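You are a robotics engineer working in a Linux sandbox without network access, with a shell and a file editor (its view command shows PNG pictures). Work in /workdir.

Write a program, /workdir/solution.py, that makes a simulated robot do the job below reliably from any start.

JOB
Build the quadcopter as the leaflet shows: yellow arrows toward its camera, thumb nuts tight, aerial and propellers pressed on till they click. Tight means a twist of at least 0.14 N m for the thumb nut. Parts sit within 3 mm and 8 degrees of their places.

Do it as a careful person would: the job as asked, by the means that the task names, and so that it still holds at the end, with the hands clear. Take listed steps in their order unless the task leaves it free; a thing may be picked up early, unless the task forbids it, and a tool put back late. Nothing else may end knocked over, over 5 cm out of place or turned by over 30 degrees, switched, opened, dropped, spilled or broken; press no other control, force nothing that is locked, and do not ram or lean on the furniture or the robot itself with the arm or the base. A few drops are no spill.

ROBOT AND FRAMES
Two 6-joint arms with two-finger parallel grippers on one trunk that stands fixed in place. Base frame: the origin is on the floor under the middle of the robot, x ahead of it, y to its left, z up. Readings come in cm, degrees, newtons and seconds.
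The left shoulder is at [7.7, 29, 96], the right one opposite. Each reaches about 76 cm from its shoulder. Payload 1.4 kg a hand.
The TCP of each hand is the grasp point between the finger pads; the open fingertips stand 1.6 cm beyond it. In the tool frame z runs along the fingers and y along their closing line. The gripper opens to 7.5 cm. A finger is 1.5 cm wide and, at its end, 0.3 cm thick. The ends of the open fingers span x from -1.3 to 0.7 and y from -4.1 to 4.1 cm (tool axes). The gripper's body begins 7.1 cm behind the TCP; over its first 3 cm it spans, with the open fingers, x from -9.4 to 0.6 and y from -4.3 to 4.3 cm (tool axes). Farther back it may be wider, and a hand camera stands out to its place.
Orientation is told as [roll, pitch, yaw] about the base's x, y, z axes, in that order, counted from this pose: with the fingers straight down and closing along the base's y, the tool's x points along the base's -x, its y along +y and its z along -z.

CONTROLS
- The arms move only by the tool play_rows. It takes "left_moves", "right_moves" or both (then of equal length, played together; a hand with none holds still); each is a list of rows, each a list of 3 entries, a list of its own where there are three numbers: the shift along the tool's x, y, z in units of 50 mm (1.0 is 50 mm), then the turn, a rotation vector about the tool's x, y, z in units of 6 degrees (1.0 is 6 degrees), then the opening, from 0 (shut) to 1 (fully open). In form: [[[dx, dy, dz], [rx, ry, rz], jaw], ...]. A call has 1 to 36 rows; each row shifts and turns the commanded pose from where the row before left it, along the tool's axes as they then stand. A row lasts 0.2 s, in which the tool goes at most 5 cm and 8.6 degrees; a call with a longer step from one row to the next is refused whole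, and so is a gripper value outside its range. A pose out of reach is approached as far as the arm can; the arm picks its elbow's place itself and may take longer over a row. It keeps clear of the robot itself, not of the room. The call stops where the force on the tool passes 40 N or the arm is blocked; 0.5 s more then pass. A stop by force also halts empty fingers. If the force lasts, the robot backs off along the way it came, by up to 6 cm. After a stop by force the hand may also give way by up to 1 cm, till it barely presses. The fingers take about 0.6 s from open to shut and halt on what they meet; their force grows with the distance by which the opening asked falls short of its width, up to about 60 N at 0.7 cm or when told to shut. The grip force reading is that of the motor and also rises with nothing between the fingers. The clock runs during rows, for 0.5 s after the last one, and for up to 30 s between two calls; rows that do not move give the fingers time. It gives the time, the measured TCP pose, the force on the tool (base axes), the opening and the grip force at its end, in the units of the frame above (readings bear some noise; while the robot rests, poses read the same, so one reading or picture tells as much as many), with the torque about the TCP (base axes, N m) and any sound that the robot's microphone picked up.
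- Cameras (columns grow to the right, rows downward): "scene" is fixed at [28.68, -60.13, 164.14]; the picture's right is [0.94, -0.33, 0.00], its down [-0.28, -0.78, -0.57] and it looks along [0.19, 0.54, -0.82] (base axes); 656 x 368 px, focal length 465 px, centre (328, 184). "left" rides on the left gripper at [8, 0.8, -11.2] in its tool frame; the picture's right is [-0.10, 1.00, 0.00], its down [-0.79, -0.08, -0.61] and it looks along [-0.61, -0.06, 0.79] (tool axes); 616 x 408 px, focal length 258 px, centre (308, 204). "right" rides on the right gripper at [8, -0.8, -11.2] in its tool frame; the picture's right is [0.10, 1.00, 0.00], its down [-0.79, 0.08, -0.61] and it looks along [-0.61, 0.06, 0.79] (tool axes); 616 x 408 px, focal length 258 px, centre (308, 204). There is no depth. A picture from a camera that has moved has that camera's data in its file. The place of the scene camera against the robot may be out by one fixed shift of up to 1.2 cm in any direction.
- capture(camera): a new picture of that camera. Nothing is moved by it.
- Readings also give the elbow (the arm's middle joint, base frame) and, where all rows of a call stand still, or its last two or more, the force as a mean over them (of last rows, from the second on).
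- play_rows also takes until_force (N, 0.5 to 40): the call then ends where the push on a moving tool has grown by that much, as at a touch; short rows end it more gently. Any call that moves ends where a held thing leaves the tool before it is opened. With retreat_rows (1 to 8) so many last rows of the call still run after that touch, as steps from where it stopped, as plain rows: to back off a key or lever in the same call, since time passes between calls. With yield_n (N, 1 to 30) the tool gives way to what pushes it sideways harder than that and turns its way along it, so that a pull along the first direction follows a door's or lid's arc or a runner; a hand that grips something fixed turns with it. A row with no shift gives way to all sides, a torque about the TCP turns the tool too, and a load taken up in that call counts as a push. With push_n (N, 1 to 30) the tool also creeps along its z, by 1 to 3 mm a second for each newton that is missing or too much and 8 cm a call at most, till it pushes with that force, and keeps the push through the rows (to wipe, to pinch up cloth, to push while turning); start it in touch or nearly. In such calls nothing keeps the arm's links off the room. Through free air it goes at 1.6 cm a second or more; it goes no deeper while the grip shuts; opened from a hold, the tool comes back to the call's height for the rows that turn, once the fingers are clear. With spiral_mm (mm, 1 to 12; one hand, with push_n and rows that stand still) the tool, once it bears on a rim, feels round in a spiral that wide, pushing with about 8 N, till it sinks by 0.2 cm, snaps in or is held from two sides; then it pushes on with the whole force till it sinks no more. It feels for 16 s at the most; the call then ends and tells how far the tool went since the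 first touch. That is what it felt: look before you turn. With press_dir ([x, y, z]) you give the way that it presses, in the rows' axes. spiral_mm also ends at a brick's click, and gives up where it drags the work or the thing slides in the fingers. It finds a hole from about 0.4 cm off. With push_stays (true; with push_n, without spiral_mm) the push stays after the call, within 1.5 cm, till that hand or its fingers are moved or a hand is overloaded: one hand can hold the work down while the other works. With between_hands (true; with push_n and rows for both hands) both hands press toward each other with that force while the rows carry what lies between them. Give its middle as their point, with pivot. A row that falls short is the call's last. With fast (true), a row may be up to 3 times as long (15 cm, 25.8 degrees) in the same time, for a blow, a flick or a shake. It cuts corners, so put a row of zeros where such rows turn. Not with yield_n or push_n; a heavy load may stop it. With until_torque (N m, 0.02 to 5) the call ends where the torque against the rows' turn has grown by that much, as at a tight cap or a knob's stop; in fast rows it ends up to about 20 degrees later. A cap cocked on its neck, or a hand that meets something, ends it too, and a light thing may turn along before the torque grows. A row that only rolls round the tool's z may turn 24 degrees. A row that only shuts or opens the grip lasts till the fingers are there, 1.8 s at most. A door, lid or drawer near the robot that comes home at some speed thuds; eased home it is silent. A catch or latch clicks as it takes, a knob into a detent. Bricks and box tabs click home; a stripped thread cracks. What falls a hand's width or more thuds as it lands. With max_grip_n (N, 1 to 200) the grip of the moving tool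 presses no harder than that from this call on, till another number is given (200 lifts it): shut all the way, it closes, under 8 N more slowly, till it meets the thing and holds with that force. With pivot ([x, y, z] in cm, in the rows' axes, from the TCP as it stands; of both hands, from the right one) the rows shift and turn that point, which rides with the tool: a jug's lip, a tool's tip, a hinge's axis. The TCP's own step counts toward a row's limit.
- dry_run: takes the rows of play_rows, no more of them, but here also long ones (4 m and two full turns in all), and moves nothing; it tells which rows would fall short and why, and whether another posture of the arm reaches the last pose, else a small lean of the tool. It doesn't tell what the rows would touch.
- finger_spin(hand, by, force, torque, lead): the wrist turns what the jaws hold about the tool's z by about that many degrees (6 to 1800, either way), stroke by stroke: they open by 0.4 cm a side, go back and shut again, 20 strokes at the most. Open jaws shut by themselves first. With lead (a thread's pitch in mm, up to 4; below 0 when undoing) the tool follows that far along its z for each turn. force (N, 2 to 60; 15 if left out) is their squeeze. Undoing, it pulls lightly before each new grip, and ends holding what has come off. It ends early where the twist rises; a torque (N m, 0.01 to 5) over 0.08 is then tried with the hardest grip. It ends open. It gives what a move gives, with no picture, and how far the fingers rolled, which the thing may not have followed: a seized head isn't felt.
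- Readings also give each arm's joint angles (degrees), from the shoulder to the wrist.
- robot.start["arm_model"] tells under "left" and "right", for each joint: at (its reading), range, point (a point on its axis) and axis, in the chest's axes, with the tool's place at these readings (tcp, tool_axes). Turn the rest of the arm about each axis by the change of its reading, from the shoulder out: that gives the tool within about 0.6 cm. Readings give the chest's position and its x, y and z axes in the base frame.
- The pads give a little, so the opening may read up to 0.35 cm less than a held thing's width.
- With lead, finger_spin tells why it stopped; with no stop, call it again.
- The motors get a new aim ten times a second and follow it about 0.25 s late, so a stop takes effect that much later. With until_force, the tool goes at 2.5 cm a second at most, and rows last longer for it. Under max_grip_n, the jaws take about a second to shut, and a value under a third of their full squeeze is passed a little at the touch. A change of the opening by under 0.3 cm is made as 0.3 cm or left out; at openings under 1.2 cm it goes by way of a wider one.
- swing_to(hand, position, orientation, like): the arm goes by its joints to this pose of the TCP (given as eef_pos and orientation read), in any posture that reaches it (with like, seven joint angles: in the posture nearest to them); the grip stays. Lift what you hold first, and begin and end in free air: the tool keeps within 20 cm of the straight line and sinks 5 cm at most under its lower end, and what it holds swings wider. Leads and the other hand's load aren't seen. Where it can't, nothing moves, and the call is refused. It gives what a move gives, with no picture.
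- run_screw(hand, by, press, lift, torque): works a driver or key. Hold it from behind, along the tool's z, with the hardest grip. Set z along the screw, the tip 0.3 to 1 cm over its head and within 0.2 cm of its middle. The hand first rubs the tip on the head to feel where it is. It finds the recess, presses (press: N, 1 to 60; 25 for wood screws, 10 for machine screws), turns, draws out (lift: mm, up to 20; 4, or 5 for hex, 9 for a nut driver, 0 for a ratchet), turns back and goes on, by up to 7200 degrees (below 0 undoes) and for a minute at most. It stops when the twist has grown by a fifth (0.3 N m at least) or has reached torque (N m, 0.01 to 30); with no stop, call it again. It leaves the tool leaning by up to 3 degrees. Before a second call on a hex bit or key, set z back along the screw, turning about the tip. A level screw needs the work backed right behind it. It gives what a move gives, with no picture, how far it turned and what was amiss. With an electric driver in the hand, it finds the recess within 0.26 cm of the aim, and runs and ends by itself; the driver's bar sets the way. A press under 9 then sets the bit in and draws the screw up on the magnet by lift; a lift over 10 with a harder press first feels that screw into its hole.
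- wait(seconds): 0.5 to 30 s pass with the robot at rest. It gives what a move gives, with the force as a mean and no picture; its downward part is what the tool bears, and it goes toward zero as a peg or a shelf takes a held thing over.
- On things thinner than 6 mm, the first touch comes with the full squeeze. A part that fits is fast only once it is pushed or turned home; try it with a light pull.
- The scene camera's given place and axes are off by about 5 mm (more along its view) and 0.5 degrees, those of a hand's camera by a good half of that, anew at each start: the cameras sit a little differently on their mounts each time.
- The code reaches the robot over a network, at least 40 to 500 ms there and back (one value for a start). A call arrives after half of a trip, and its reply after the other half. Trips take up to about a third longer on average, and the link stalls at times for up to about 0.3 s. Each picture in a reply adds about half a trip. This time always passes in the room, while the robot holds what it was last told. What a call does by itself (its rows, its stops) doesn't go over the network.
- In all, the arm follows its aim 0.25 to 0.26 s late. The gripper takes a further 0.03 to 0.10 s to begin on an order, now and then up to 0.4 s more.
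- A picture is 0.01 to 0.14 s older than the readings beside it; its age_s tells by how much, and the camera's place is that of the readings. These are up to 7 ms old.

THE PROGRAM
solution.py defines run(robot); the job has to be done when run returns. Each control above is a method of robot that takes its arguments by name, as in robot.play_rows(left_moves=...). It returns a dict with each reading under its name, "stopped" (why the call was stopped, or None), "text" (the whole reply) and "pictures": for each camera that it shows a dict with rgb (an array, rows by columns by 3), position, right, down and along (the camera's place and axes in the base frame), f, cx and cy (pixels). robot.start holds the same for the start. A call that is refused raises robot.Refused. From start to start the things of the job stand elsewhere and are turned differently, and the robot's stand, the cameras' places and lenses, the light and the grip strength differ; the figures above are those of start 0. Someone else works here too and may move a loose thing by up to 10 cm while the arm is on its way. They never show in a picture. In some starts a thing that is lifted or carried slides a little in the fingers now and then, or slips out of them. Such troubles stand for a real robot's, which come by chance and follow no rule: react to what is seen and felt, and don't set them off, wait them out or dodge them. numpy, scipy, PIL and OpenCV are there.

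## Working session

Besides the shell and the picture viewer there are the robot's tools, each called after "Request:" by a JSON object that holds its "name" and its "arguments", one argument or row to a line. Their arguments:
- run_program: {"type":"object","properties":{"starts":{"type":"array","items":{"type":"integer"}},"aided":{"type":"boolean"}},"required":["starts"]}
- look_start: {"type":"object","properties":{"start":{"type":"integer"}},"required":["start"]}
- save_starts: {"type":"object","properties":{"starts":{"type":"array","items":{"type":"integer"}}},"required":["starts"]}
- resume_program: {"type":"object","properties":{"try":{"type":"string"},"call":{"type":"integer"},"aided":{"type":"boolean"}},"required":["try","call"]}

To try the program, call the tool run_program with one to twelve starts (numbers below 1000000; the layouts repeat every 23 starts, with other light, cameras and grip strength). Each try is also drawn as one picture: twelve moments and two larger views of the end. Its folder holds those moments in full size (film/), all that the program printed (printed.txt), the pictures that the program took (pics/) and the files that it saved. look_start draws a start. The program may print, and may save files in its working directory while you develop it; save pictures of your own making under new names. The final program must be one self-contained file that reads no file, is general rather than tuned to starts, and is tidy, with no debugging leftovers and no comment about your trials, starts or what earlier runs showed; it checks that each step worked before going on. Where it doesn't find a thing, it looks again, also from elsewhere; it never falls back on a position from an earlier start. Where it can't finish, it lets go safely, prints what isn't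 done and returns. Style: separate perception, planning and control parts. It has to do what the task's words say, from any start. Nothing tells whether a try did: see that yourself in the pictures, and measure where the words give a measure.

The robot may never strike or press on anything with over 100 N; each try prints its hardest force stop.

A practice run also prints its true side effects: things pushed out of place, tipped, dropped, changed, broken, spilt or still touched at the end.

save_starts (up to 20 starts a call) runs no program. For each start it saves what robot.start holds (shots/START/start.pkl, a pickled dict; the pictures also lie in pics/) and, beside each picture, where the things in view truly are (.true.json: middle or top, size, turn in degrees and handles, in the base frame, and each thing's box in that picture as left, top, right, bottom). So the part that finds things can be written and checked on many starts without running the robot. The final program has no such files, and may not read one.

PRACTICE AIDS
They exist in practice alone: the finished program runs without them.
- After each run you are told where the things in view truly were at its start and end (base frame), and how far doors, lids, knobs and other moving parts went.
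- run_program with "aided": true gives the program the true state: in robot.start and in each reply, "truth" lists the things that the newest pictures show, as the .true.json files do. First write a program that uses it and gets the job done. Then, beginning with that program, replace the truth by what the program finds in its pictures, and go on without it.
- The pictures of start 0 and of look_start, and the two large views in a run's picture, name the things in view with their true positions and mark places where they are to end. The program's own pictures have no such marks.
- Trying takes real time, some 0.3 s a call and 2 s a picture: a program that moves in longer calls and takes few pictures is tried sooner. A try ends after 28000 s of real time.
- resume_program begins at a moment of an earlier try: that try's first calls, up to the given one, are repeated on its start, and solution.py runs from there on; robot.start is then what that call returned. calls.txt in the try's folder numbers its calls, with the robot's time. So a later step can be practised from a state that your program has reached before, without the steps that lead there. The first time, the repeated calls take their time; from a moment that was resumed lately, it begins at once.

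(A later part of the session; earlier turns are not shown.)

```bash
cd /workdir && cat src/80_job.py
```

```text
# ========================================================================= control: handling parts

class Handler:
    """Moves the hands about, looks with them, and takes parts up and puts them down."""
    HOVER = 3.0

    def __init__(self, robot):
        self.rig = Rig(robot)
        self.scene = self.planner = None

    def relief(self):
        return self.planner.fixed_relief(self.scene.loose) if self.planner else Relief([])

    def travel(self, hand, goal, opening, other_goal=None):
        """Takes a hand to a pose through free air, and the other one to its goal or out of the way; tells if it is there."""
        other = self.rig.other(hand)
        for _ in range(2):
            routes = self._routes(hand, goal, other_goal)
            if routes is None:
                return False
            moves = {hand: (routes[0], opening)} | ({other: (routes[1], FULL_OPENING)} if np.ptp(routes[1], axis=0).any() else {})
            if self.rig.follow(moves):
                break
        return norm(hand.tool[:3, 3] - goal[:3, 3]) < 2.5

    def _routes(self, hand, goal, other_goal):
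        """Routes of equal length for both hands, by way of poses at the sides if they would come too near."""
        other, relief = self.rig.other(hand), self.relief()

        def route(own, start, end):
            load = apply(own.held.pose, own.held.shape.cloud) if own.held else np.zeros((0, 3))
            return start[None] if start is end else route_between(own.chain, start, end, relief, load)

        if other_goal is None:
            roomy = arm_gaps(hand.chain, route(hand, hand.tool, goal), other.chain, other.tool[None]).min() > 3 * ARMS_APART
            other_goal = other.tool if roomy else home_pose(other.chain)
        for by_way_of in ([], [(hand.tool, aside_pose(other.chain))], [(aside_pose(hand.chain), aside_pose(other.chain))]):
            stops = [(hand.tool, other.tool), *by_way_of, (goal, other_goal)]
            legs = [staggered([hand.chain, other.chain], [route(hand, a[0], b[0]), route(other, a[1], b[1])])
                    for a, b in zip(stops, stops[1:])]
            if all(legs):
                return [np.concatenate(own) for own in zip(*legs)]
        return None

    def go_home(self):
        left, right = self.rig.hands
        self.travel(left, home_pose(left.chain), FULL_OPENING, home_pose(right.chain))

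    def look(self, *hands):
        views = self.rig.look(*hands)
        if self.scene:
            self.scene.balance(views)
        return views

    def look_from(self, stations):
        """Pictures from both hands at each of these pairs of poses."""
        views, (left, right) = [], self.rig.hands
        for left_goal, right_goal in stations:
            self.travel(left, left_goal, FULL_OPENING, right_goal)
            views += self.look(left, right)
        return views

    def survey(self, scatter):
        return self.look_from(survey_stations(self.relief(), scatter))

    def look_round(self, place, count):
        return self.look_from(round_of(self.scene.chains, place, count, self.relief()))

    def search(self, place=None):
        """Looks for missing parts: round the place where one was lost, then over the whole mat, then on the drone."""
        scene = self.scene
        if place is not None:
            place = np.r_[place[:2], MAT_TOP + 1]
            scene.search_near(self.look_round(place, 3), place)
        if place is None or any(map(scene.missing, LOOSE_KINDS)):
            scene.search(self.survey(1))
        if any(map(scene.missing, LOOSE_KINDS)):
            scene.search_near(self.look_round(scene.built[0].middle, 4), scene.built[0].middle)

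    def lose(self, part):
        self.scene.loose.remove(part)
        self.search(part.middle)

    def take(self, hand, move):
        """Grips the move's part and lifts it; tells whether the hand then holds it."""
        part, rig, scene = move.taking.part, self.rig, self.scene
        grasp = inverse(part.pose) @ move.taking.pose @ move.grip
        if not self._come_over(hand, part, grasp, move.taking.opening, move.grip):
            return False
        beside = moved(part.pose @ grasp, lead_in(part, grasp))
        rig.settle(hand, approach(beside, 1.4), 0.25 * (move.taking.opening - move.width), 0.5, 2)
        rig.glide(hand, moved(beside, 0.1 * Z), 0.5)
        rig.settle(hand, part.pose @ grasp, 0.12, 0.13, 3)
        miss = offset(hand.tool, part.pose @ grasp) * [1, 0, 1, 0, 1, 0]
        if norm(miss[:3]) < min(0.3 + 0.1 * part.failures, 0.6):
            rig.shut(hand, gently=part.kind in PROPELLERS and not move.leaving.slot)
        if hand.opening or abs(hand.stance.width - move.width + 0.1) > 0.35:
            part.failures += 1
            self.planner.blame(part.kind, move.grip)
            rig.open(hand, move.taking.opening)
            rig.glide(hand, moved(hand.tool, self.HOVER * Z))
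            if part.failures % 2:
                self.look_again(hand, part)
            else:
                self.lose(part)
            return False
        scene.loose.remove(part)
        hand.held = Body(part.shape, nudge(miss) @ inverse(move.grip), hand.side, part.kind)
        hand.grip, hand.held_width = move.grip, hand.stance.width
        scene.carried.append(hand.held)
        rig.glide(hand, moved(hand.tool, self.HOVER * Z), 1.2)
        self.check_hold(hand)
        return True

    def _come_over(self, hand, part, grasp, opening, grip):
        """Brings the open hand over a part; tells whether its camera finds the part as it was planned for."""
        expected, scene = part.pose, self.scene
        if not self.travel(hand, approach(part.pose @ grasp, self.HOVER), opening):
            part.failures += 1
            return False
        first = self.look(hand)
        score = scene.refit(part, first, 0.35)
        if score < scene.DOUBTFUL:
            self.planner.blame(part.kind, grip)
            self.lose(part)
            return False
        if not part.kind.alike(part.pose, expected, 0.7, 8):
            part.failures += 1
            return False
        self.rig.glide(hand, approach(part.pose @ grasp, 1.6))
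        second = self.look(hand)
        scene.best_fit(part, [part.pose], first + second, (0.15, 0.15, 0.1), (3, 3, 6 / part.shape.radius))
        if agreement(part, second, scene.bodies) < score / 2:
            self.rig.glide(hand, moved(hand.tool, self.HOVER * Z))
            self.look_again(hand, part)
            return False
        return True

    def look_again(self, hand, part):
        """Fits a lying part anew with the camera of the hand that is over it, and searches if that doesn't show it."""
        if self.scene.refit(part, self.look(hand), 0.4) < self.scene.DOUBTFUL:
            self.lose(part)

    def check_hold(self, hand):
        """Measures with the hand's own camera how its part lies in the fingers."""
        views, scene = self.look(hand), self.scene
        Fit(views, scene.bodies, Unknowns({hand.held: hand.hold_belief(0.2)}, [], [])).run(10, 6, 3)
        if agreement(hand.held, views, scene.bodies) < scene.CONVINCING and scene.find_in_hand(hand.held, views):
            hand.grip = inverse(hand.held.pose)

    def adapted(self, hand, leaving, grip):
        """The way of leaving the held part that was planned for this grip, or another one if it has slid far."""
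        slide = offset(np.eye(4), hand.held.pose @ grip)
        if norm(slide[:3]) < 0.35 and norm(slide[3:]) < rad(7):
            return leaving
        return self.planner.adapted(hand.chain, hand.held, hand.held_width, leaving)

    def release(self, hand):
        """Forgets the hold on a part; returns the part as it was last held."""
        part = Body(hand.held.shape, hand.part_pose, kind=hand.held.kind)
        self.scene.carried.remove(hand.held)
        hand.held = None
        return part

    def let_go(self, hand, play):
        """Opens the fingers and lifts the hand off the part, which it returns."""
        part = self.release(hand)
        self.rig.trace(hand, [hand.tool])
        self.rig.open(hand, hand.held_width + 0.1 + 2 * play)
        self.rig.glide(hand, moved(hand.tool, self.HOVER * Z))
        return part

    def put_down(self, hand, leaving):
        """Puts the held part down at a spot, if the hand gets there."""
        grip = inverse(hand.held.pose)
        if not self.travel(hand, moved(leaving.pose @ grip, self.HOVER * Z), 0):
            return
        self.check_hold(hand)
        planned, leaving = leaving, self.adapted(hand, leaving, grip) or leaving
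        tool = leaving.pose @ inverse(hand.held.pose)
        if leaving is not planned and not self.travel(hand, moved(tool, self.HOVER * Z), 0):
            return
        self.rig.glide(hand, moved(tool, 0.5 * Z))
        self.rig.settle(hand, moved(tool, 0.05 * Z), 0.25, 0.12, 2)
        part = self.let_go(hand, Grips.PLAY)
        part.pose = leaving.rest
        self.scene.loose.append(part)
        self.look_again(hand, part)

    def set_aside(self, hand):
        """Puts the held part on the mat: at a free spot, or else straight down where the hand is."""
        for _ in range(3):
            leaving = hand.held and self.planner.any_spot(hand.chain, hand.held.kind, inverse(hand.held.pose), hand.held_width, hand.part_pose)
            if leaving:
                self.put_down(hand, leaving)
        if hand.held:
            height = max(apply(hand.part_pose, hand.held.shape.corners)[:, 2].min() - MAT_TOP, 0.5)
            self.rig.trace(hand, moved(hand.tool, -np.arange(0, height, 0.4)[:, None] * Z), until_force=10)
            self.search(self.let_go(hand, Grips.PLAY).middle)


# =========================================================================== control: fitting parts

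class Fitter(Handler):
    """Puts held parts into their slots, and makes them fast."""
    # The twists at which the last strokes on a nut end: three that feel its seat, and two that draw it up.
    NUT_TWISTS = (0.15, 0.15, 0.15, 0.25, 0.3)

    def fit(self, hand, leaving, grip):
        """Fits the held part in its slot, where it was to be left with this grip; tells whether that went at the first go."""
        slot, tries = leaving.slot, 0
        for margin in (3, 6, 9, 6):
            leaving, grip = self.adapted(hand, leaving, grip), inverse(hand.held.pose)
            if not (leaving and leaving.slot) or tries == 2:
                break
            seat = Seat(slot, inverse(slot.goal) @ leaving.pose)
            if not self.bring(hand, seat, margin) or self.adapted(hand, leaving, grip) is not leaving:
                continue
            tries += 1
            if self.engage(hand, seat) and self.lower(hand, seat) and (not slot.kind.push or self.click_home(hand, seat)):
                self.leave(hand, seat)
                return tries == 1
            self.rig.trace(hand, [hand.tool])
            self.rig.glide(hand, seat.raised(slot.entry + 1.5) @ inverse(hand.held.pose), free=False)
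        return False

    def watched(self, hand, tools, opening, point, margin):
        """Takes a hand to the first of these poses, and the other one to where its camera looks on."""
        other = self.rig.other(hand)
        watch = watch_pose(other.chain, other.tool, point, hand.chain, tools, hand.stance.width, self.relief(), self.scene.built, margin)
        return self.travel(hand, tools[0], opening, watch)

    def align(self, hand, seat, spread):
        """Measures with both cameras how the held part lies in the hand and stands to the part that is to bear it."""
        views, scene, host = self.look(*self.rig.hands), self.scene, seat.slot.host.part
        hosts = {} if host.kind is BASE else {host: host.belief(0.03, 0.5)}
        score = scene.measure({hand.held: hand.hold_belief(spread)} | hosts, views, round(3 + 30 * spread), 5, 3)[0]
        if score < scene.CONVINCING and scene.find_in_hand(hand.held, views):
            hand.grip = inverse(hand.held.pose)
            score = scene.measure({hand.held: hand.hold_belief(spread)} | hosts, views, 5, 3)[0]
        return score > scene.FAINT

    def bring(self, hand, seat, margin):
        """Takes the held part to just over its slot; tells whether both cameras then show it there."""
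        entry = seat.slot.entry
        tools = moved(seat.pose @ inverse(hand.held.pose), np.array([entry + 2.2, 0, entry + 5])[:, None] * Z)
        if not self.watched(hand, tools, 0, apply(seat.pose, entry * Z), margin):
            return False
        self.rig.glide(hand, moved(tools[1], (entry + 1.2) * Z))
        return self.align(hand, seat, 0.25)

    def engage(self, hand, seat):
        """Sets the held part on its post or into its socket; tells whether it has gone in."""
        rig, entry = self.rig, seat.slot.entry
        for attempt in range(3):
            rig.glide(hand, seat.raised(entry + 0.4) @ inverse(hand.held.pose))
            self.align(hand, seat, 0.1)
            if hand.chain.room(seat.raised(np.array([0, entry])) @ inverse(hand.held.pose)).min() < 0:
                return False
            for aside in [0] + [0.15 * np.exp(1j * (attempt + 2.1 * k)) for k in range(3 * bool(attempt))]:
                mouth = moved(seat.raised(entry), [aside.real, aside.imag, 0])
                rig.settle(hand, moved(mouth, 0.25 * Z) @ inverse(hand.held.pose), 0.07, 0.15, 2)
                rig.press(hand, moved(mouth, np.array([0.1, 0, 0, 0, 0])[:, None] * Z), [0, 0, 1, 2, 3])
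                if self.screw_on(hand, seat) if seat.slot.kind is NUT else seat.height_of(hand.part_pose) < entry - min(0.35, entry / 3):
                    return True
                rig.press(hand, moved(mouth, np.array([0, 0.2, 0.3])[:, None] * Z), 0)
        return False

    def holds_fast(self, hand):
        """Whether the held part stays where it is under a light pull."""
        before = hand.part_pose
        self.rig.press(hand, moved(before, np.array([0, 0.4, 0.8, 1.2, 1.2])[:, None] * Z), 0)
        fast = hand.part_pose[2, 3] - before[2, 3] < 0.7
        self.rig.press(hand, [before] * 2, 0)
        return fast

    def screw_on(self, hand, seat):
        """Gives the held nut its first turn on the post; tells whether the thread has taken it."""
        at = seat.raised(seat.height_of(hand.part_pose))
        self.rig.press(hand, at @ turn(Z, -rad([5, 10, 15, 20, 20, 20])), [3, 3, 3, 3, 1, 0])
        return self.holds_fast(hand)

    def lower(self, hand, seat):
        """Slides the held part down to its seat or catch, and wriggles it where it hangs; tells whether it has come there."""
        if seat.slot.kind is NUT:
            return True
        for force in (2, 3, 4, 5):
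            height = seat.height_of(hand.part_pose)
            heights = np.r_[np.arange(height, 0.8, -0.5), np.arange(min(height, 0.8), 0, -0.25), 0, 0]
            self.rig.press(hand, seat.raised(heights), np.r_[np.full(len(heights) - 1, force - 2), force])
            self.align(hand, seat, 0.15)
            height = seat.height_of(hand.part_pose)
            if norm((hand.part_pose - seat.pose)[:2, 3]) > 0.5:
                return False
            if height < (0.38 if seat.slot.kind.push else 0.2):
                return True
            phases = np.linspace(0, 4 * np.pi, 21)
            wriggle = turn(Z, rad(5) * np.sin(phases / 2)) @ turn(X, rad(2) * np.sin(phases)) @ turn(Y, rad(2) * np.sin(1.5 * phases))
            self.rig.press(hand, seat.raised(height) @ wriggle, np.minimum(np.arange(len(phases)) - 2, force))
        return False

    def click_home(self, hand, seat):
        """Presses the held part on, harder each time, till it clicks; tells whether it has, or at least holds a pull."""
        slot, at = seat.slot, seat.raised(seat.height_of(hand.part_pose))
        for force in slot.kind.push * np.array([1, 1.2, 1.4, 1.6]):
            self.rig.heard = ""
            self.rig.press(hand, [at] * 12, force * np.array([0.3, 0.55, 0.75, 0.9, 1, 1, 1, 0.75, 0.5, 0.25, 0, 0]), slot.kind in PROPELLERS)
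            slot.fast = "snap" in self.rig.heard or "click" in self.rig.heard
            if slot.fast:
                return True
        return self.holds_fast(hand)

    def leave(self, hand, seat):
        """Lets the part go. Unless it is fast, it counts as fitted only if the cameras then show it in its place."""
        slot, scene = seat.slot, self.scene
        slot.part = part = self.let_go(hand, Grips.LEAST_PLAY)
        scene.built.append(part)
        if slot.fast:
            part.pose = seat.pose
            return
        views = self.look(*self.rig.hands)
        if scene.measure({part: part.belief(0.2, 3)}, views, 10, 5, 3)[0] < scene.CONVINCING:
            scene.best_fit(part, [part.pose, *seat.raised(np.linspace(0, slot.entry, 6))], views, 0.2, 4)
        self.confirm([slot], views)

    def confirm(self, slots, views):
        """Takes the parts of these slots for loose ones again if the views don't show them in their places."""
        for slot in slots:
            part = slot.part
            shown = agreement(part, views, self.scene.bodies) > self.scene.FAINT
            if not (shown and slot.holds(part.pose)):
                slot.part = None
                self.scene.built.remove(part)
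                self.scene.loose.append(part)
                if not shown:
                    self.lose(part)

    def tighten(self, slot):
        """Turns a nut down its post; it is fast once it resists the twist and the cameras show it on its seat."""
        nut, seat = slot.part, Seat(slot, np.eye(4))
        side, tools = self.planner.stroke(nut, seat.pose)
        hand, opening = self.rig.hand(side), 2 * nut.shape.high[0] + 2 * Grips.LEAST_PLAY
        over = moved(tools[-1], (slot.entry + 1.6) * Z)
        slot.tightenings += 1
        if not self.watched(hand, np.concatenate([[moved(over, Z)], tools[::2]]), opening, nut.middle, 4):
            return
        self.rig.glide(hand, over)
        self.scene.measure({nut: nut.belief((0.02, 0.02, 0.15), 0.5)}, self.look(*self.rig.hands), 6, 3)
        resists = self.turn_down(hand, tools, opening, nut, max(seat.height_of(nut.pose), 0))
        self.rig.trace(hand, [hand.tool], opening)
        self.rig.glide(hand, moved(hand.tool, self.HOVER * Z))
        views = self.look(*self.rig.hands)
        self.scene.measure({nut: nut.belief((0.05, 0.05, 0.2), 1)}, views, 8, 4, 3)
        slot.fast = resists and seat.height_of(nut.pose) < 0.25
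        if not slot.fast:
            self.confirm([slot], views)

    def turn_down(self, hand, tools, opening, nut, height):
        """Turns a nut that stands so high over its seat stroke by stroke; tells whether it has come to resist the twist."""
        rig, advance = self.rig, THREAD_PITCH * (len(tools) - 1) * STROKE_STEP / (2 * np.pi)
        rig.settle(hand, moved(tools[-1], (height + 1.2) * Z), 0.12, 0.3, 2)
        rig.settle(hand, moved(tools[-1], height * Z), 0.15, 0.2, 3)
        firm = 0
        for _ in range(math.ceil((height + 0.2) / advance) + len(self.NUT_TWISTS)):
            rig.regrip(hand, moved(tools, height * Z), opening)
            if abs(hand.stance.width - 2 * nut.shape.high[0] + 0.15) > 0.3:
                break
            stopped = rig.trace(hand, moved(tools[1:], height * Z), until_torque=self.NUT_TWISTS[firm])
            if stopped and "torque" not in stopped:
                break
            firm = firm + 1 if stopped or hand.twist > 0.17 or firm > 2 else 0
            if firm == len(self.NUT_TWISTS):
                return True
            nut.pose, height = moved(nut.pose, -min(advance, height) * Z), max(height - advance, 0)
        return False


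# ================================================================================= control: the job

class Builder(Fitter):
    """Goes through the leaflet step by step, and looks each step over before the next."""
    MOST_ROUNDS, MOST_DEAD_ENDS, MOST_TIGHTENINGS = 110, 5, 4

    def __init__(self, robot):
        super().__init__(robot)
        self.steps, self.checked, self.dead_ends = [], 0, 0

    def begin(self):
        """Surveys the table; tells whether the base plate is found."""
        for scatter in (0, 1, 1):
            self.scene = Scene(self.survey(scatter), {hand.side: hand.chain for hand in self.rig.hands})
            if self.scene.built:
                self.planner, self.steps = Planner(self.scene), leaflet_steps(self.scene.built[0])
                if any(map(self.scene.missing, LOOSE_KINDS)):
                    self.search()
                return True
        return False

    def build(self):
        """Works till all steps are checked or nothing more can be done, and ends with the hands empty and clear."""
        for _ in range(self.MOST_ROUNDS):
            if self.checked == len(self.steps) or self.dead_ends == self.MOST_DEAD_ENDS:
                break
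            self.guarded(self.advance)
        self.guarded(self.empty_hands)
        self.go_home()

    def guarded(self, action):
        """Runs an action, and looks for the part if one slips out of the fingers on the way."""
        try:
            action()
        except Dropped as dropped:
            hand = dropped.args[0]
            self.planner.blame(hand.held.kind, hand.grip)
            place = self.let_go(hand, Grips.PLAY).middle
            self.search(place)
            self.doubt(place)

    def doubt(self, place):
        """Has the last finished step looked over again if something has gone amiss near the drone while no nut holds it."""
        if norm((place - self.scene.built[0].middle)[:2]) < 16 and not any(slot.fast for step in self.steps for slot in step):
            self.checked = min(self.checked, max(sum(all(slot.done for slot in step) for step in self.steps) - 1, 0))

    def empty_hands(self):
        for hand in self.rig.hands:
            if hand.held:
                self.set_aside(hand)

    def advance(self):
        """Does the next thing that the first unchecked step needs."""
        step = self.steps[self.checked]
        self.empty_hands()
        self.adopt(step)
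        slack = [slot for slot in step if slot.kind is NUT and slot.part and not slot.fast and slot.tightenings < self.MOST_TIGHTENINGS]
        if slack:
            self.tighten(slack[0])
        elif all(slot.part for slot in step):
            self.checked += self.inspect(step)
        elif move := self.planner.next_move(self.open_steps()):
            self.carry_out(move)
        else:
            self.dead_ends += 1
            self.search()

    def open_steps(self):
        return [slots for slots in ([slot for slot in step if not slot.part] for step in self.steps) if slots]

    def adopt(self, step):
        """Counts those parts as fitted that were taken for loose ones, but sit in their slots."""
        for slot, part in itertools.product(step, list(self.scene.loose)):
            if not slot.part and part.kind is slot.kind and (slot.fast or not slot.kind.push) and slot.holds(part.pose):
                slot.part = part
                self.scene.loose.remove(part)
                self.scene.built.append(part)

    def inspect(self, step):
        """Looks from all round at the parts of a step that aren't fast; tells whether they sit in their slots."""
        slots = [slot for slot in step if not slot.fast]
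        if slots:
            views = self.look_round(np.mean([slot.part.middle for slot in slots], 0), 2)
            self.scene.measure({slot.part: slot.part.belief(0.1, 2) for slot in slots}, views, 8, 4, 3)
            self.confirm(slots, views)
        return all(slot.part for slot in step)

    def carry_out(self, move):
        hand, slot = self.rig.hand(move.side), move.leaving.slot
        if not self.take(hand, move):
            return
        if not slot:
            self.put_down(hand, self.adapted(hand, move.leaving, move.grip) or move.leaving)
            return
        slot.tried.append(move.leaving.pose @ move.grip)
        if not (self.fit(hand, move.leaving, move.grip) and slot.part):
            self.doubt(slot.goal[:3, 3])

    def undone(self):
        return [slot.name + (" isn't known to be fast" if slot.part else " isn't fitted") for step in self.steps for slot in step if not slot.done]


def run(robot):
    builder = Builder(robot)
    if builder.begin():
        builder.build()
        print("Not done: " + "; ".join(builder.undone()) + "." if builder.undone() else "The quadcopter is built.")
    else:
        print("Not done: the base plate wasn't found, so nothing was built.")
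```

```bash
cd /workdir && sed -n 1,340p src/60_plan.py
```

```text
# =================================================================================== planning: room

def tool_pose(position, bearing, lean, spin=0.0):
    """The fingers lean from straight down toward a bearing, and are then spun about their own axis."""
    return moved(turn(Z, bearing) @ turn(Y, -np.asarray(lean)) @ pose(FINGERS_DOWN) @ turn(Z, spin), position)


def thinned(points, spacing):
    return points[np.unique(np.round(points / spacing), axis=0, return_index=True)[1]]


CAMERA = box((-1.5, 1.5), (-2.2, 2.2), (-2.6, 0.2), "dark").placed(shift(8, 0, -11.2) @ turn(Y, rad(-37.7)))
HAND = Shape([*PALM.solids, CAMERA, box((-2, 8.5), (-0.8, 0.8), (-13.3, -11.7), "dark"),
              rod(3.6, (-20, -13), "dark", at=(-4.4, 0), sides=8)], spacing=0.5)


def hand_clouds():
    """Points on the fingertips, the fingers and the rest of the hand, each with the side that it opens to."""
    finger = FINGERS[0]
    end, root = (np.array([(x, y, z) for x in (least, 0.6) for y in (inner, outer)]) for z, least, inner, outer in FINGER_SECTIONS[:2])
    faces = np.linspace((end[:2] + end[2:]) / 2, (root[:2] + root[2:]) / 2, 4)[1:]
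    tip = np.vstack([rows.reshape(-1, 3) for rows in (np.linspace(end, root, 10), np.linspace(end[:2], end[2:], 5)[1:-1], faces)])
    shank = thinned(finger.cloud[finger.cloud[:, 2] < -1.2], 1.2)
    rest = np.vstack([CAMERA.corners, thinned(HAND.cloud, 2.2)])
    pairs = [np.vstack([np.c_[points * [1, side, 1], np.full(len(points), side / 2)] for side in (1, -1)]) for points in (tip, shank)]
    return *pairs, np.c_[rest, np.zeros(len(rest))]


FINGERTIPS, SHANKS, HAND_BULK = hand_clouds()
LINE_OF_SIGHT = np.linspace(CAMERA.corners.mean(0), Z, 14)[:-3]


def finger_points(width):
    points = np.vstack([FINGERTIPS, SHANKS])
    return points[:, :3] + points[:, 3:] * Y * width


# What stands round the mat, in its axes: the table, the leaflet behind the mat, and room for other things.
SURROUNDINGS = Shape([box((-21.5, 40), (-60, 60), (-1, TABLE_TOP - MAT_TOP), "white"), box((29, 40), (-60, 60), (0, 30), "white"),
                      Solid([(x, y, z) for x, z in ((21.5, 0), (40, 0), (29, 28), (40, 28)) for y in (-20, 20)], "white"),
                      *(box((-21, 40), (56 * side, 60 * side), (0, 10), "white") for side in (1, -1))], spacing=20)


class Relief:
    """The heights of bodies on a grid, once for each of three margins round them."""
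    CELL, MARGINS, LOW, SIZE = 0.1, (1, 4, 10), np.array([15, -80]), (950, 1600)

    def __init__(self, bodies):
        self.heights = np.zeros((len(self.MARGINS), *self.SIZE), np.float32)
        for body in bodies:
            (i, j), patch = self._patch(body.shape, body.pose.tobytes())
            field = self.heights[:, i:i + patch.shape[1], j:j + patch.shape[2]]
            np.maximum(field, patch[:, :field.shape[1], :field.shape[2]], out=field)

    @classmethod
    @functools.lru_cache(200)
    def _patch(cls, shape, packed_pose):
        """The first cell and the heights of the piece of the grid that one body covers."""
        at = moved(np.frombuffer(packed_pose).reshape(4, 4), np.r_[-cls.LOW, 0])
        cells = apply(at, shape.corners)[:, :2] / cls.CELL
        first = np.maximum(cells.min(0) - max(cls.MARGINS) - 1, 0).astype(int)
        heights = np.zeros(np.maximum(cells.max(0) + max(cls.MARGINS) + 2 - first, 1).astype(int), np.float32)
        normals = shape.normals @ at[:3, :3].T
        planes = np.split(np.c_[normals, shape.levels + normals @ at[:3, 3]], shape.starts[1:])
        for solid, own in zip(shape.solids, planes):
            corners, own = apply(at, solid.corners), own[own[:, 2] > 0.15]
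            outline = cv2.convexHull(np.round(8 * (corners[:, :2] / cls.CELL - first - 0.5))[:, ::-1].astype(np.int32))
            i, j = np.nonzero(cv2.fillConvexPoly(np.zeros(heights.shape, np.uint8), outline, 1, shift=3))
            tops = (own[:, 3] - (np.c_[i, j] + first + 0.5) * cls.CELL @ own[:, :2].T) / own[:, 2]
            heights[i, j] = np.maximum(heights[i, j], tops.min(1, initial=corners[:, 2].max()))
        discs = [cv2.getStructuringElement(cv2.MORPH_ELLIPSE, (2 * margin + 1,) * 2) for margin in cls.MARGINS]
        return first, np.array([cv2.dilate(heights, disc) for disc in discs])

    def gaps(self, poses, points, margins, widths=0.0):
        """For each margin and pose, the least height of the points over the relief.

        A fourth column of the points tells what share of the width they move along y.
        """
        points = np.c_[points[:, :3], np.ones(len(points)), points[:, 3:].sum(1)].T.astype(np.float32)
        rows = np.concatenate([poses[:, :3], poses[:, :3, 1:2] * np.reshape(widths, (-1, 1, 1))], 2).astype(np.float32)
        rows[:, :2, 3] -= self.LOW
        rows[:, :2] /= self.CELL
        gaps = np.zeros((len(margins), len(poses)))
        for first in range(0, len(poses), 1000):
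            x, y, z = np.swapaxes(rows[first:first + 1000], 0, 1) @ points
            cells = x.astype(np.int32) * self.SIZE[1] + y.astype(np.int32)
            gaps[:, first:first + 1000] = [(z - self.heights[k].take(cells, mode="clip")).min(1) for k in margins]
        return gaps

    def hand_cost(self, tools, widths, openings):
        """How tight it is for a hand to come straight down to these poses and shut; infinite where it would touch."""
        costs, rows = np.zeros(len(tools)), np.arange(len(tools))
        checks = [(FINGERTIPS, openings, (0, 1, 2), 0.12, 0.4), (HAND_BULK, openings, (2,), 0.4, 2),
                  (SHANKS, openings, (1, 2), 0.2, 0.6), (FINGERTIPS, widths, (0,), 0.12, 0.13)]
        for cloud, apart, margins, least, ample in checks:
            gaps = self.gaps(tools[rows], cloud, margins, apart[rows])
            costs[rows] += np.where(gaps[0] < least, np.inf, 0.5 * np.clip((ample - gaps) / (ample - least), 0, 1).sum(0))
            rows = rows[np.isfinite(costs[rows])]
        return costs

    def sight_cost(self, tools):
        """How badly a hand's camera sees what the fingers are to take at these poses: hidden, or from too low."""
        hidden = np.clip(-self.gaps(moved(tools, 1.3 * Z), LINE_OF_SIGHT, [2])[0], 0, 1)
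        return 3 * hidden + 8 * np.maximum(-tools[:, 2, 0] - 0.64, 0) ** 1.5

    def part_cost(self, kind, poses):
        """Infinite where a part that comes straight down to these poses would be too near to something."""
        return np.where(self.gaps(poses, kind.shape.cloud, [1])[0] > -0.1, 0, np.inf)


# A nut is turned so far to start it on its thread, and so far by one stroke; the shut fingertips bear on it with this edge.
FIRST_TWIST, STROKE, FINGER_EDGE = rad(24), rad(30), np.array([0.6, 0, 1.55])


def reach_cost(chain, tools, rise=3.0):
    """How near to the arm's limits it is to be at these poses, and so far over them."""
    room = chain.room(tools)
    rows = room > 0.2
    room[rows] = np.minimum(room[rows], chain.room(moved(tools[rows], rise * Z)) + 0.2)
    return np.where(room > 0.2, 0.3 * np.maximum(3.5 - room, 0) + np.maximum(1.5 - room, 0) ** 2, np.inf)


def strain_cost(chain, tools):
    """How ill the arm's posture suits work in touch at these poses: nearly straight, or with the wrist near a limit."""
    sideways = np.abs(chain.joints_for(tools)[:, 4] - np.pi / 2)
    return np.maximum(3.5 - chain.room(tools), 0) ** 2 / 3 + (np.maximum(sideways - rad(40), 0) / rad(15)) ** 2


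def repeat_cost(tried, tools):
    """How like these poses are to those that have been tried."""
    return sum(1.5 * np.exp(-np.sum((offset(tool, tools) / np.r_[[1.5] * 3, rad([25] * 3)]) ** 2, -1)) for tool in tried)


def twist_cost(chain, tools, axes, angle):
    """How hard it is for the arm to turn its tool clockwise by this angle, from these poses and about uprights through these points."""
    ends = turn(Z, -angle, axes) @ tools
    swing = np.abs(chain.joints_for(ends) - chain.joints_for(tools))[:, 1:4].max(1) / angle
    return reach_cost(chain, ends, 1) + strain_cost(chain, ends) + strain_cost(chain, tools) + 2 * swing ** 2


def push_cost(chain, kind, poses, tools):
    """How hard it is for the arm to press a part home, or to screw it on, with its tool at these poses."""
    if kind is NUT:
        return twist_cost(chain, tools, poses[:, :3, 3], FIRST_TWIST)
    joints = chain.joints_for(tools)
    lead = kind.push * chain.lead(joints, (inverse(tools) @ poses)[:, :3, 3], kind in PROPELLERS)
    beyond = np.maximum(chain.limits[:, 0] - joints - 1.3 * lead, joints + 1.3 * lead - chain.limits[:, 1])
    return (np.abs(lead).max(1) / rad(8)) ** 2 + np.maximum(beyond, 0).sum(1) / rad(2)


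# ================================================================================== planning: grips

# A way to hold a part: the tool's pose and the point between the pads in the part's axes, the width
# there, the cost, and what it adds to the cost to fit the part with this grip.
Grip = collections.namedtuple("Grip", "pose site width cost fitting")
LEANS = [-45, -40, -30, -20, -10, 0, 10, 20, 30, 35, 40, 45, 50, 55, 60]


def handle(site, bearings, width, depths, leans=LEANS, cost=0.0, fitting=0.0, axes=np.eye(4)):
    """Grips on a site of a part, from bearings and with leans in degrees, and with the fingertips so far past it."""
    return [Grip(moved(axes @ tool_pose((0, 0, 0), rad(bearing), rad(lean)), site) @ shift(0.38 * max(depth, 0), 0, depth - 1.55),
                 site, width, cost + 1.2 * (max(depths) - depth), fitting + 0.3 * ((lean - 15) / 25) ** 2)
            for bearing in bearings for lean in leans for depth in depths]


def end_handle(site, width, depths, cost, pitch=0.0):
    """Grips that shut along a part's z, or so far off it, while it lies on its side."""
    return [grip for side in (1, -1) for grip in handle(site, (0, 180), width, depths, LEANS, cost, np.inf, turn(X, pitch + side * np.pi / 2))]


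def handles_of(kind):
    along, across, all_round, over = (0, 180), (90, 270), range(0, 360, 30), range(-140, 141, 5)
    if kind in (ORANGE_ARM, BLUE_ARM):
        return [*(grip for x, fitting in ((2.4, 0), (3.6, 0.4), (6.0, 2.5)) for grip in handle((x, 0, 0.45), along, 1.56, (0.45, 0.7, 1.0), fitting=fitting)),
                *handle((-1, 0, 0.6), along, 1.62, (0.1, 0.4), cost=2, fitting=np.inf),
                *handle((MOTOR_OUT, 0, 1.75), all_round, 2.72, [0.2], LEANS[3:], 0.7, 6),
                *handle((MOTOR_OUT, 0, 1.9), across, 2.72, (0.4, 0.9), over[::2], 1, np.inf),
                *handle((MOTOR_OUT, 0, -0.9), across, 1.55, [0.4], range(-180, 180, 10), 1, np.inf)]
    if kind is POWER_BOARD:
        return [grip for bearing, width in zip(range(0, 360, 90), (3.22, 3.36) * 2) for back, cost in ((0, 0), (1.1, 0.7))
                for grip in handle(apply(turn(Z, rad(bearing)), (-back, 0, 1.1)), [bearing], width, (-0.1, 0.15, 0.5), cost=cost)]
    if kind is DECK:
        return [*(grip for x in (0, -1.5, 1.5) for grip in handle((x, 0, 1.2), along, 3.0, (0, 0.25, 0.55), cost=0.5 * abs(x))),
                *handle((0, 0, 1.2), across, 5.0, (0, 0.25, 0.55), cost=0.3),
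                *handle((-SOCKET_BACK, 0, 2.5), all_round, 1.52, (-0.1, 0.35), LEANS[5:], 0.8, 1.5)]
    if kind is SPACER:
        return handle((0, 0, 1.55), [0], 1.27, (0.2, 0.5, 0.8), over)
    if kind is NUT:
        return handle((0, 0, 0.85), [0], 2.1, (0, 0.2, 0.45), over)
    if kind is AERIAL:
        pin_in_sight, pin_hidden = [lean for lean in over if lean >= 15], [lean for lean in over if lean < 15]
        return [*(grip for leans, fitting in ((pin_in_sight, 0), (pin_hidden, np.inf))
                  for grip in handle((0, 0, 5.85), [0], 3.8, (0.5, 1.0, 1.4), leans, 0, fitting)),
                *handle((0, 0, 1.45), [0], 1.24, (-0.1, 0.3), over, 1, np.inf),
                *handle((0, 0, 3.2), [0], 0.6, [0.4], over, 1.2, np.inf), *end_handle((0, 1.2, 6.03), 1.49, (0.1, 0.5), 1.2)]
    return [*handle((0, 0, 0.85), along, 1.57, (0.1, 0.3, 0.55)),
            *(grip for z, cost in ((1.35, 0.5), (1.55, 0.7), (1.75, 1.1))
              for grip in handle((0, 0, z), across, 1.57, (0, 0.4), [*range(-100, 30, 10), *range(30, 101, 5)], cost, 2.5)),
            *end_handle((0, 0, 1), 2.0, (-0.1, 0.3), 1),
            *(grip for side in (1, -1) for grip in end_handle((2.6 * side, 0, 0.54), 0.2, (-0.1, 0.3), 2.5, side * BLADE_PITCH[kind.name]))]


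# Rows of grips that can be used: the gripped part's pose, the grip's number, and the hand's pose, width and opening.
Options = collections.namedtuple("Options", "poses grips tools widths openings costs")


class Grips:
    """The ways of holding one kind of part. Its twins are the turns that leave it as it is."""
    PLAY, LEAST_PLAY = 0.45, 0.25
    PLAY_COSTS = {LEAST_PLAY: 2.0, 0.5: 0.6, 0.85: 0.0, 1.4: 0.0}

    def __init__(self, kind):
        self.kind = kind
        self.poses, self.sites, self.widths, self.costs, self.fitting = map(np.array, zip(*filter(self._shuts, handles_of(kind))))
        spins = turn(Z, rad(np.arange(0, 360, 15.0)))
        self.twins = (kind.symmetries[:, None] @ spins).reshape(-1, 4, 4) if kind.is_round else kind.symmetries

    def _shuts(self, grip):
        """Whether the fingers reach a grip's site before they meet the part elsewhere."""
        return self.kind.shape.depth(apply(grip.pose, finger_points(grip.width + 0.1))).max() < 0.1

    def at(self, poses, costs=0.0, play=PLAY):
        """The grips from above on the part at each of these poses."""
        tools = poses[:, None] @ self.poses
        turns, grips = np.nonzero((tools[..., 2, 2] < -0.4) & (np.abs(tools[..., 2, 1]) < 0.6))
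        costs = np.broadcast_to(costs, len(poses))[turns] + self.costs[grips]
        return Options(poses[turns], grips, tools[turns, grips], self.widths[grips], self.widths[grips] + 2 * play, costs)

    def loosely(self, at):
        """The grips on a part that lies so, with those that turn it a little as the fingers shut on it."""
        exact, rows = self.at(at @ self.twins), []
        sites, closing = apply(exact.poses, self.sites[exact.grips, None])[:, 0], exact.tools[:, :3, 1]
        slopes = np.arcsin(closing[:, 2])
        for levelling, twist, play in itertools.product((0, 1), rad([0, 12, -12, 24, -24, 33, -33]), self.PLAY_COSTS):
            needed = (np.abs(slopes) > 0.04 * levelling - 1e-6) & (np.abs(slopes) < 0.5 + (1 - levelling)) & (play < 1 + 3 * abs(twist))
            step = turn(Z, twist, sites) @ turn(unit(np.cross(closing, Z)), -levelling * slopes, sites)
            costs = exact.costs + 4 * (abs(twist) + levelling * np.abs(slopes)) + self.PLAY_COSTS[play]
            option = Options(step @ exact.poses, exact.grips, step @ exact.tools, exact.widths, exact.widths + 2 * play, costs)
            rows.append([column[needed & (option.openings < FULL_OPENING)] for column in option])
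        return Options(*map(np.concatenate, zip(*rows)))

    def lapsing(self, at):
        """The grips that leave a part so, with those from which it still has to tip back to its rest."""
        tilts = rad([0, 10, -10, 20, -20] if self.kind in PROPELLERS and at[2, 2] > 0.9 else [0])
        poses = at @ self.twins[:, None] @ shift(z=0.85 * np.abs(np.sin(tilts))) @ turn(X, tilts)
        return self.at(poses.reshape(-1, 4, 4), np.tile(3 * np.abs(tilts), len(self.twins)))

    def usable(self, found, at, relief, spun=False):
        """Those options in which the open hand gets past the relief, and past the part itself as it lies, or is spun to lie."""
        costs = found.costs + 3 * np.abs(found.tools[:, 2, 1])
        own, tools = Relief([Body(self.kind.shape, at)]), at @ self.poses[found.grips] if spun else found.tools
        near, farther = own.gaps(tools, FINGERTIPS, (0, 1), found.openings)
        costs = np.where((near > 0.1) & (np.abs(found.tools[:, 2, 1]) < 0.45), costs + 0.6 * (farther < 0.1) + 2 * np.maximum(0.3 - near, 0), np.inf)
        rows = np.flatnonzero(np.isfinite(costs))
        costs[rows] += relief.hand_cost(found.tools[rows], found.widths[rows], found.openings[rows])
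        rows = np.flatnonzero(np.isfinite(costs))
        costs[rows[own.gaps(tools[rows], SHANKS, [0], found.openings[rows])[0] < 0.1]] = np.inf
        return Options(*(column[np.isfinite(costs)] for column in found._replace(costs=costs)))


grips_of = functools.cache(Grips)


# ================================================================================== planning: moves

# Where a part is taken up: its pose as the shut fingers have it, and how far they must open before.
Taking = collections.namedtuple("Taking", "part pose opening")
# Where a part is let go: at its slot, or at a spot where it will come to this rest.
Leaving = collections.namedtuple("Leaving", "pose slot rest")
# One pick and place. The grip is the tool's pose in the part's axes.
Move = collections.namedtuple("Move", "side grip width taking leaving cost")


class Table:
    """For each hand and grip, the cheapest way to take up or to leave a part."""

    def __init__(self, kind):
        self.costs = np.full((len(SIDES), len(grips_of(kind).poses)), np.inf)
        self.ways = np.empty(self.costs.shape, object)

    def offer(self, hand, grips, costs, way):
        """Takes in rows of grips and costs; way gives what is to be kept for a row."""
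        order = np.argsort(costs)
        for row in order[np.unique(grips[order], return_index=True)[1]]:
            if costs[row] < self.costs[hand, grips[row]]:
                self.costs[hand, grips[row]], self.ways[hand, grips[row]] = costs[row], way(row)


class Planner:
    """Finds the next move on a part's way to its slot, by free spots on the mat if need be.

    Ghosts are bodies that aren't there yet, but that a move should allow for.
    """
    MOVE_COST, CLEARING_COST = 3.0, 8.0

    def __init__(self, scene):
        self.scene, self.within_reach = scene, set()
        self.setbacks = {kind: np.zeros(len(grips_of(kind).poses)) for kind in LOOSE_KINDS}

    def blame(self, kind, grip):
        """Makes a grip that has missed or lost a part, and those like it, dearer from now on."""
        change = offset(grip, grips_of(kind).poses) / np.r_[[0.8] * 3, rad([20] * 3)]
        self.setbacks[kind] += np.exp(-np.sum(change ** 2, -1))

    def fixed_relief(self, ghosts=(), without=None):
        scene = self.scene
        built = [body for body in scene.built if body is not without]
        return Relief([scene.mat, Body(SURROUNDINGS, scene.mat.pose), *scene.holders, *built, *ghosts])

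    def loose_relief(self, *left_out):
        return Relief([body for body in self.scene.loose if body not in left_out])

    def next_move(self, steps):
        """The next move for these open slots of each step, or None if there is no way."""
        for part in self.scene.loose:
            if part not in self.within_reach:
                self.within_reach.add(part)
                move = self._shut_in(part, steps) and self._parking(part, steps, [])
                if move:
                    self.within_reach.remove(part)
                    return move
        farthest = max(slot.goal[0, 3] for slot in steps[0])
        for slots in ([slot for slot in steps[0] if slot.goal[0, 3] > farthest - 3], steps[0]):
            for kind in dict.fromkeys(slot.kind for slot in slots):
                parts = [part for part in self.scene.loose if part.kind is kind]
                takings = self._takings(parts, kind, self.fixed_relief())
                leavings = self._fittings([slot for slot in slots if slot.kind is kind], [])
                if np.isinf(takings.costs.min() + leavings.costs.min()):
                    continue
                if (takings.costs + leavings.costs).min() > takings.costs.min() + leavings.costs.min() + self.MOVE_COST:
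                    self._add_spots(parts, leavings, leavings, [])
                move = self._cleared(self._best(kind, takings, leavings) or self._fetching(kind, takings), steps, [])
                if move:
                    return move
        return None

    def adapted(self, chain, held, width, leaving):
        """The way of leaving a part that has slid in the fingers: at its slot if that can still be done, else at a spot."""
```

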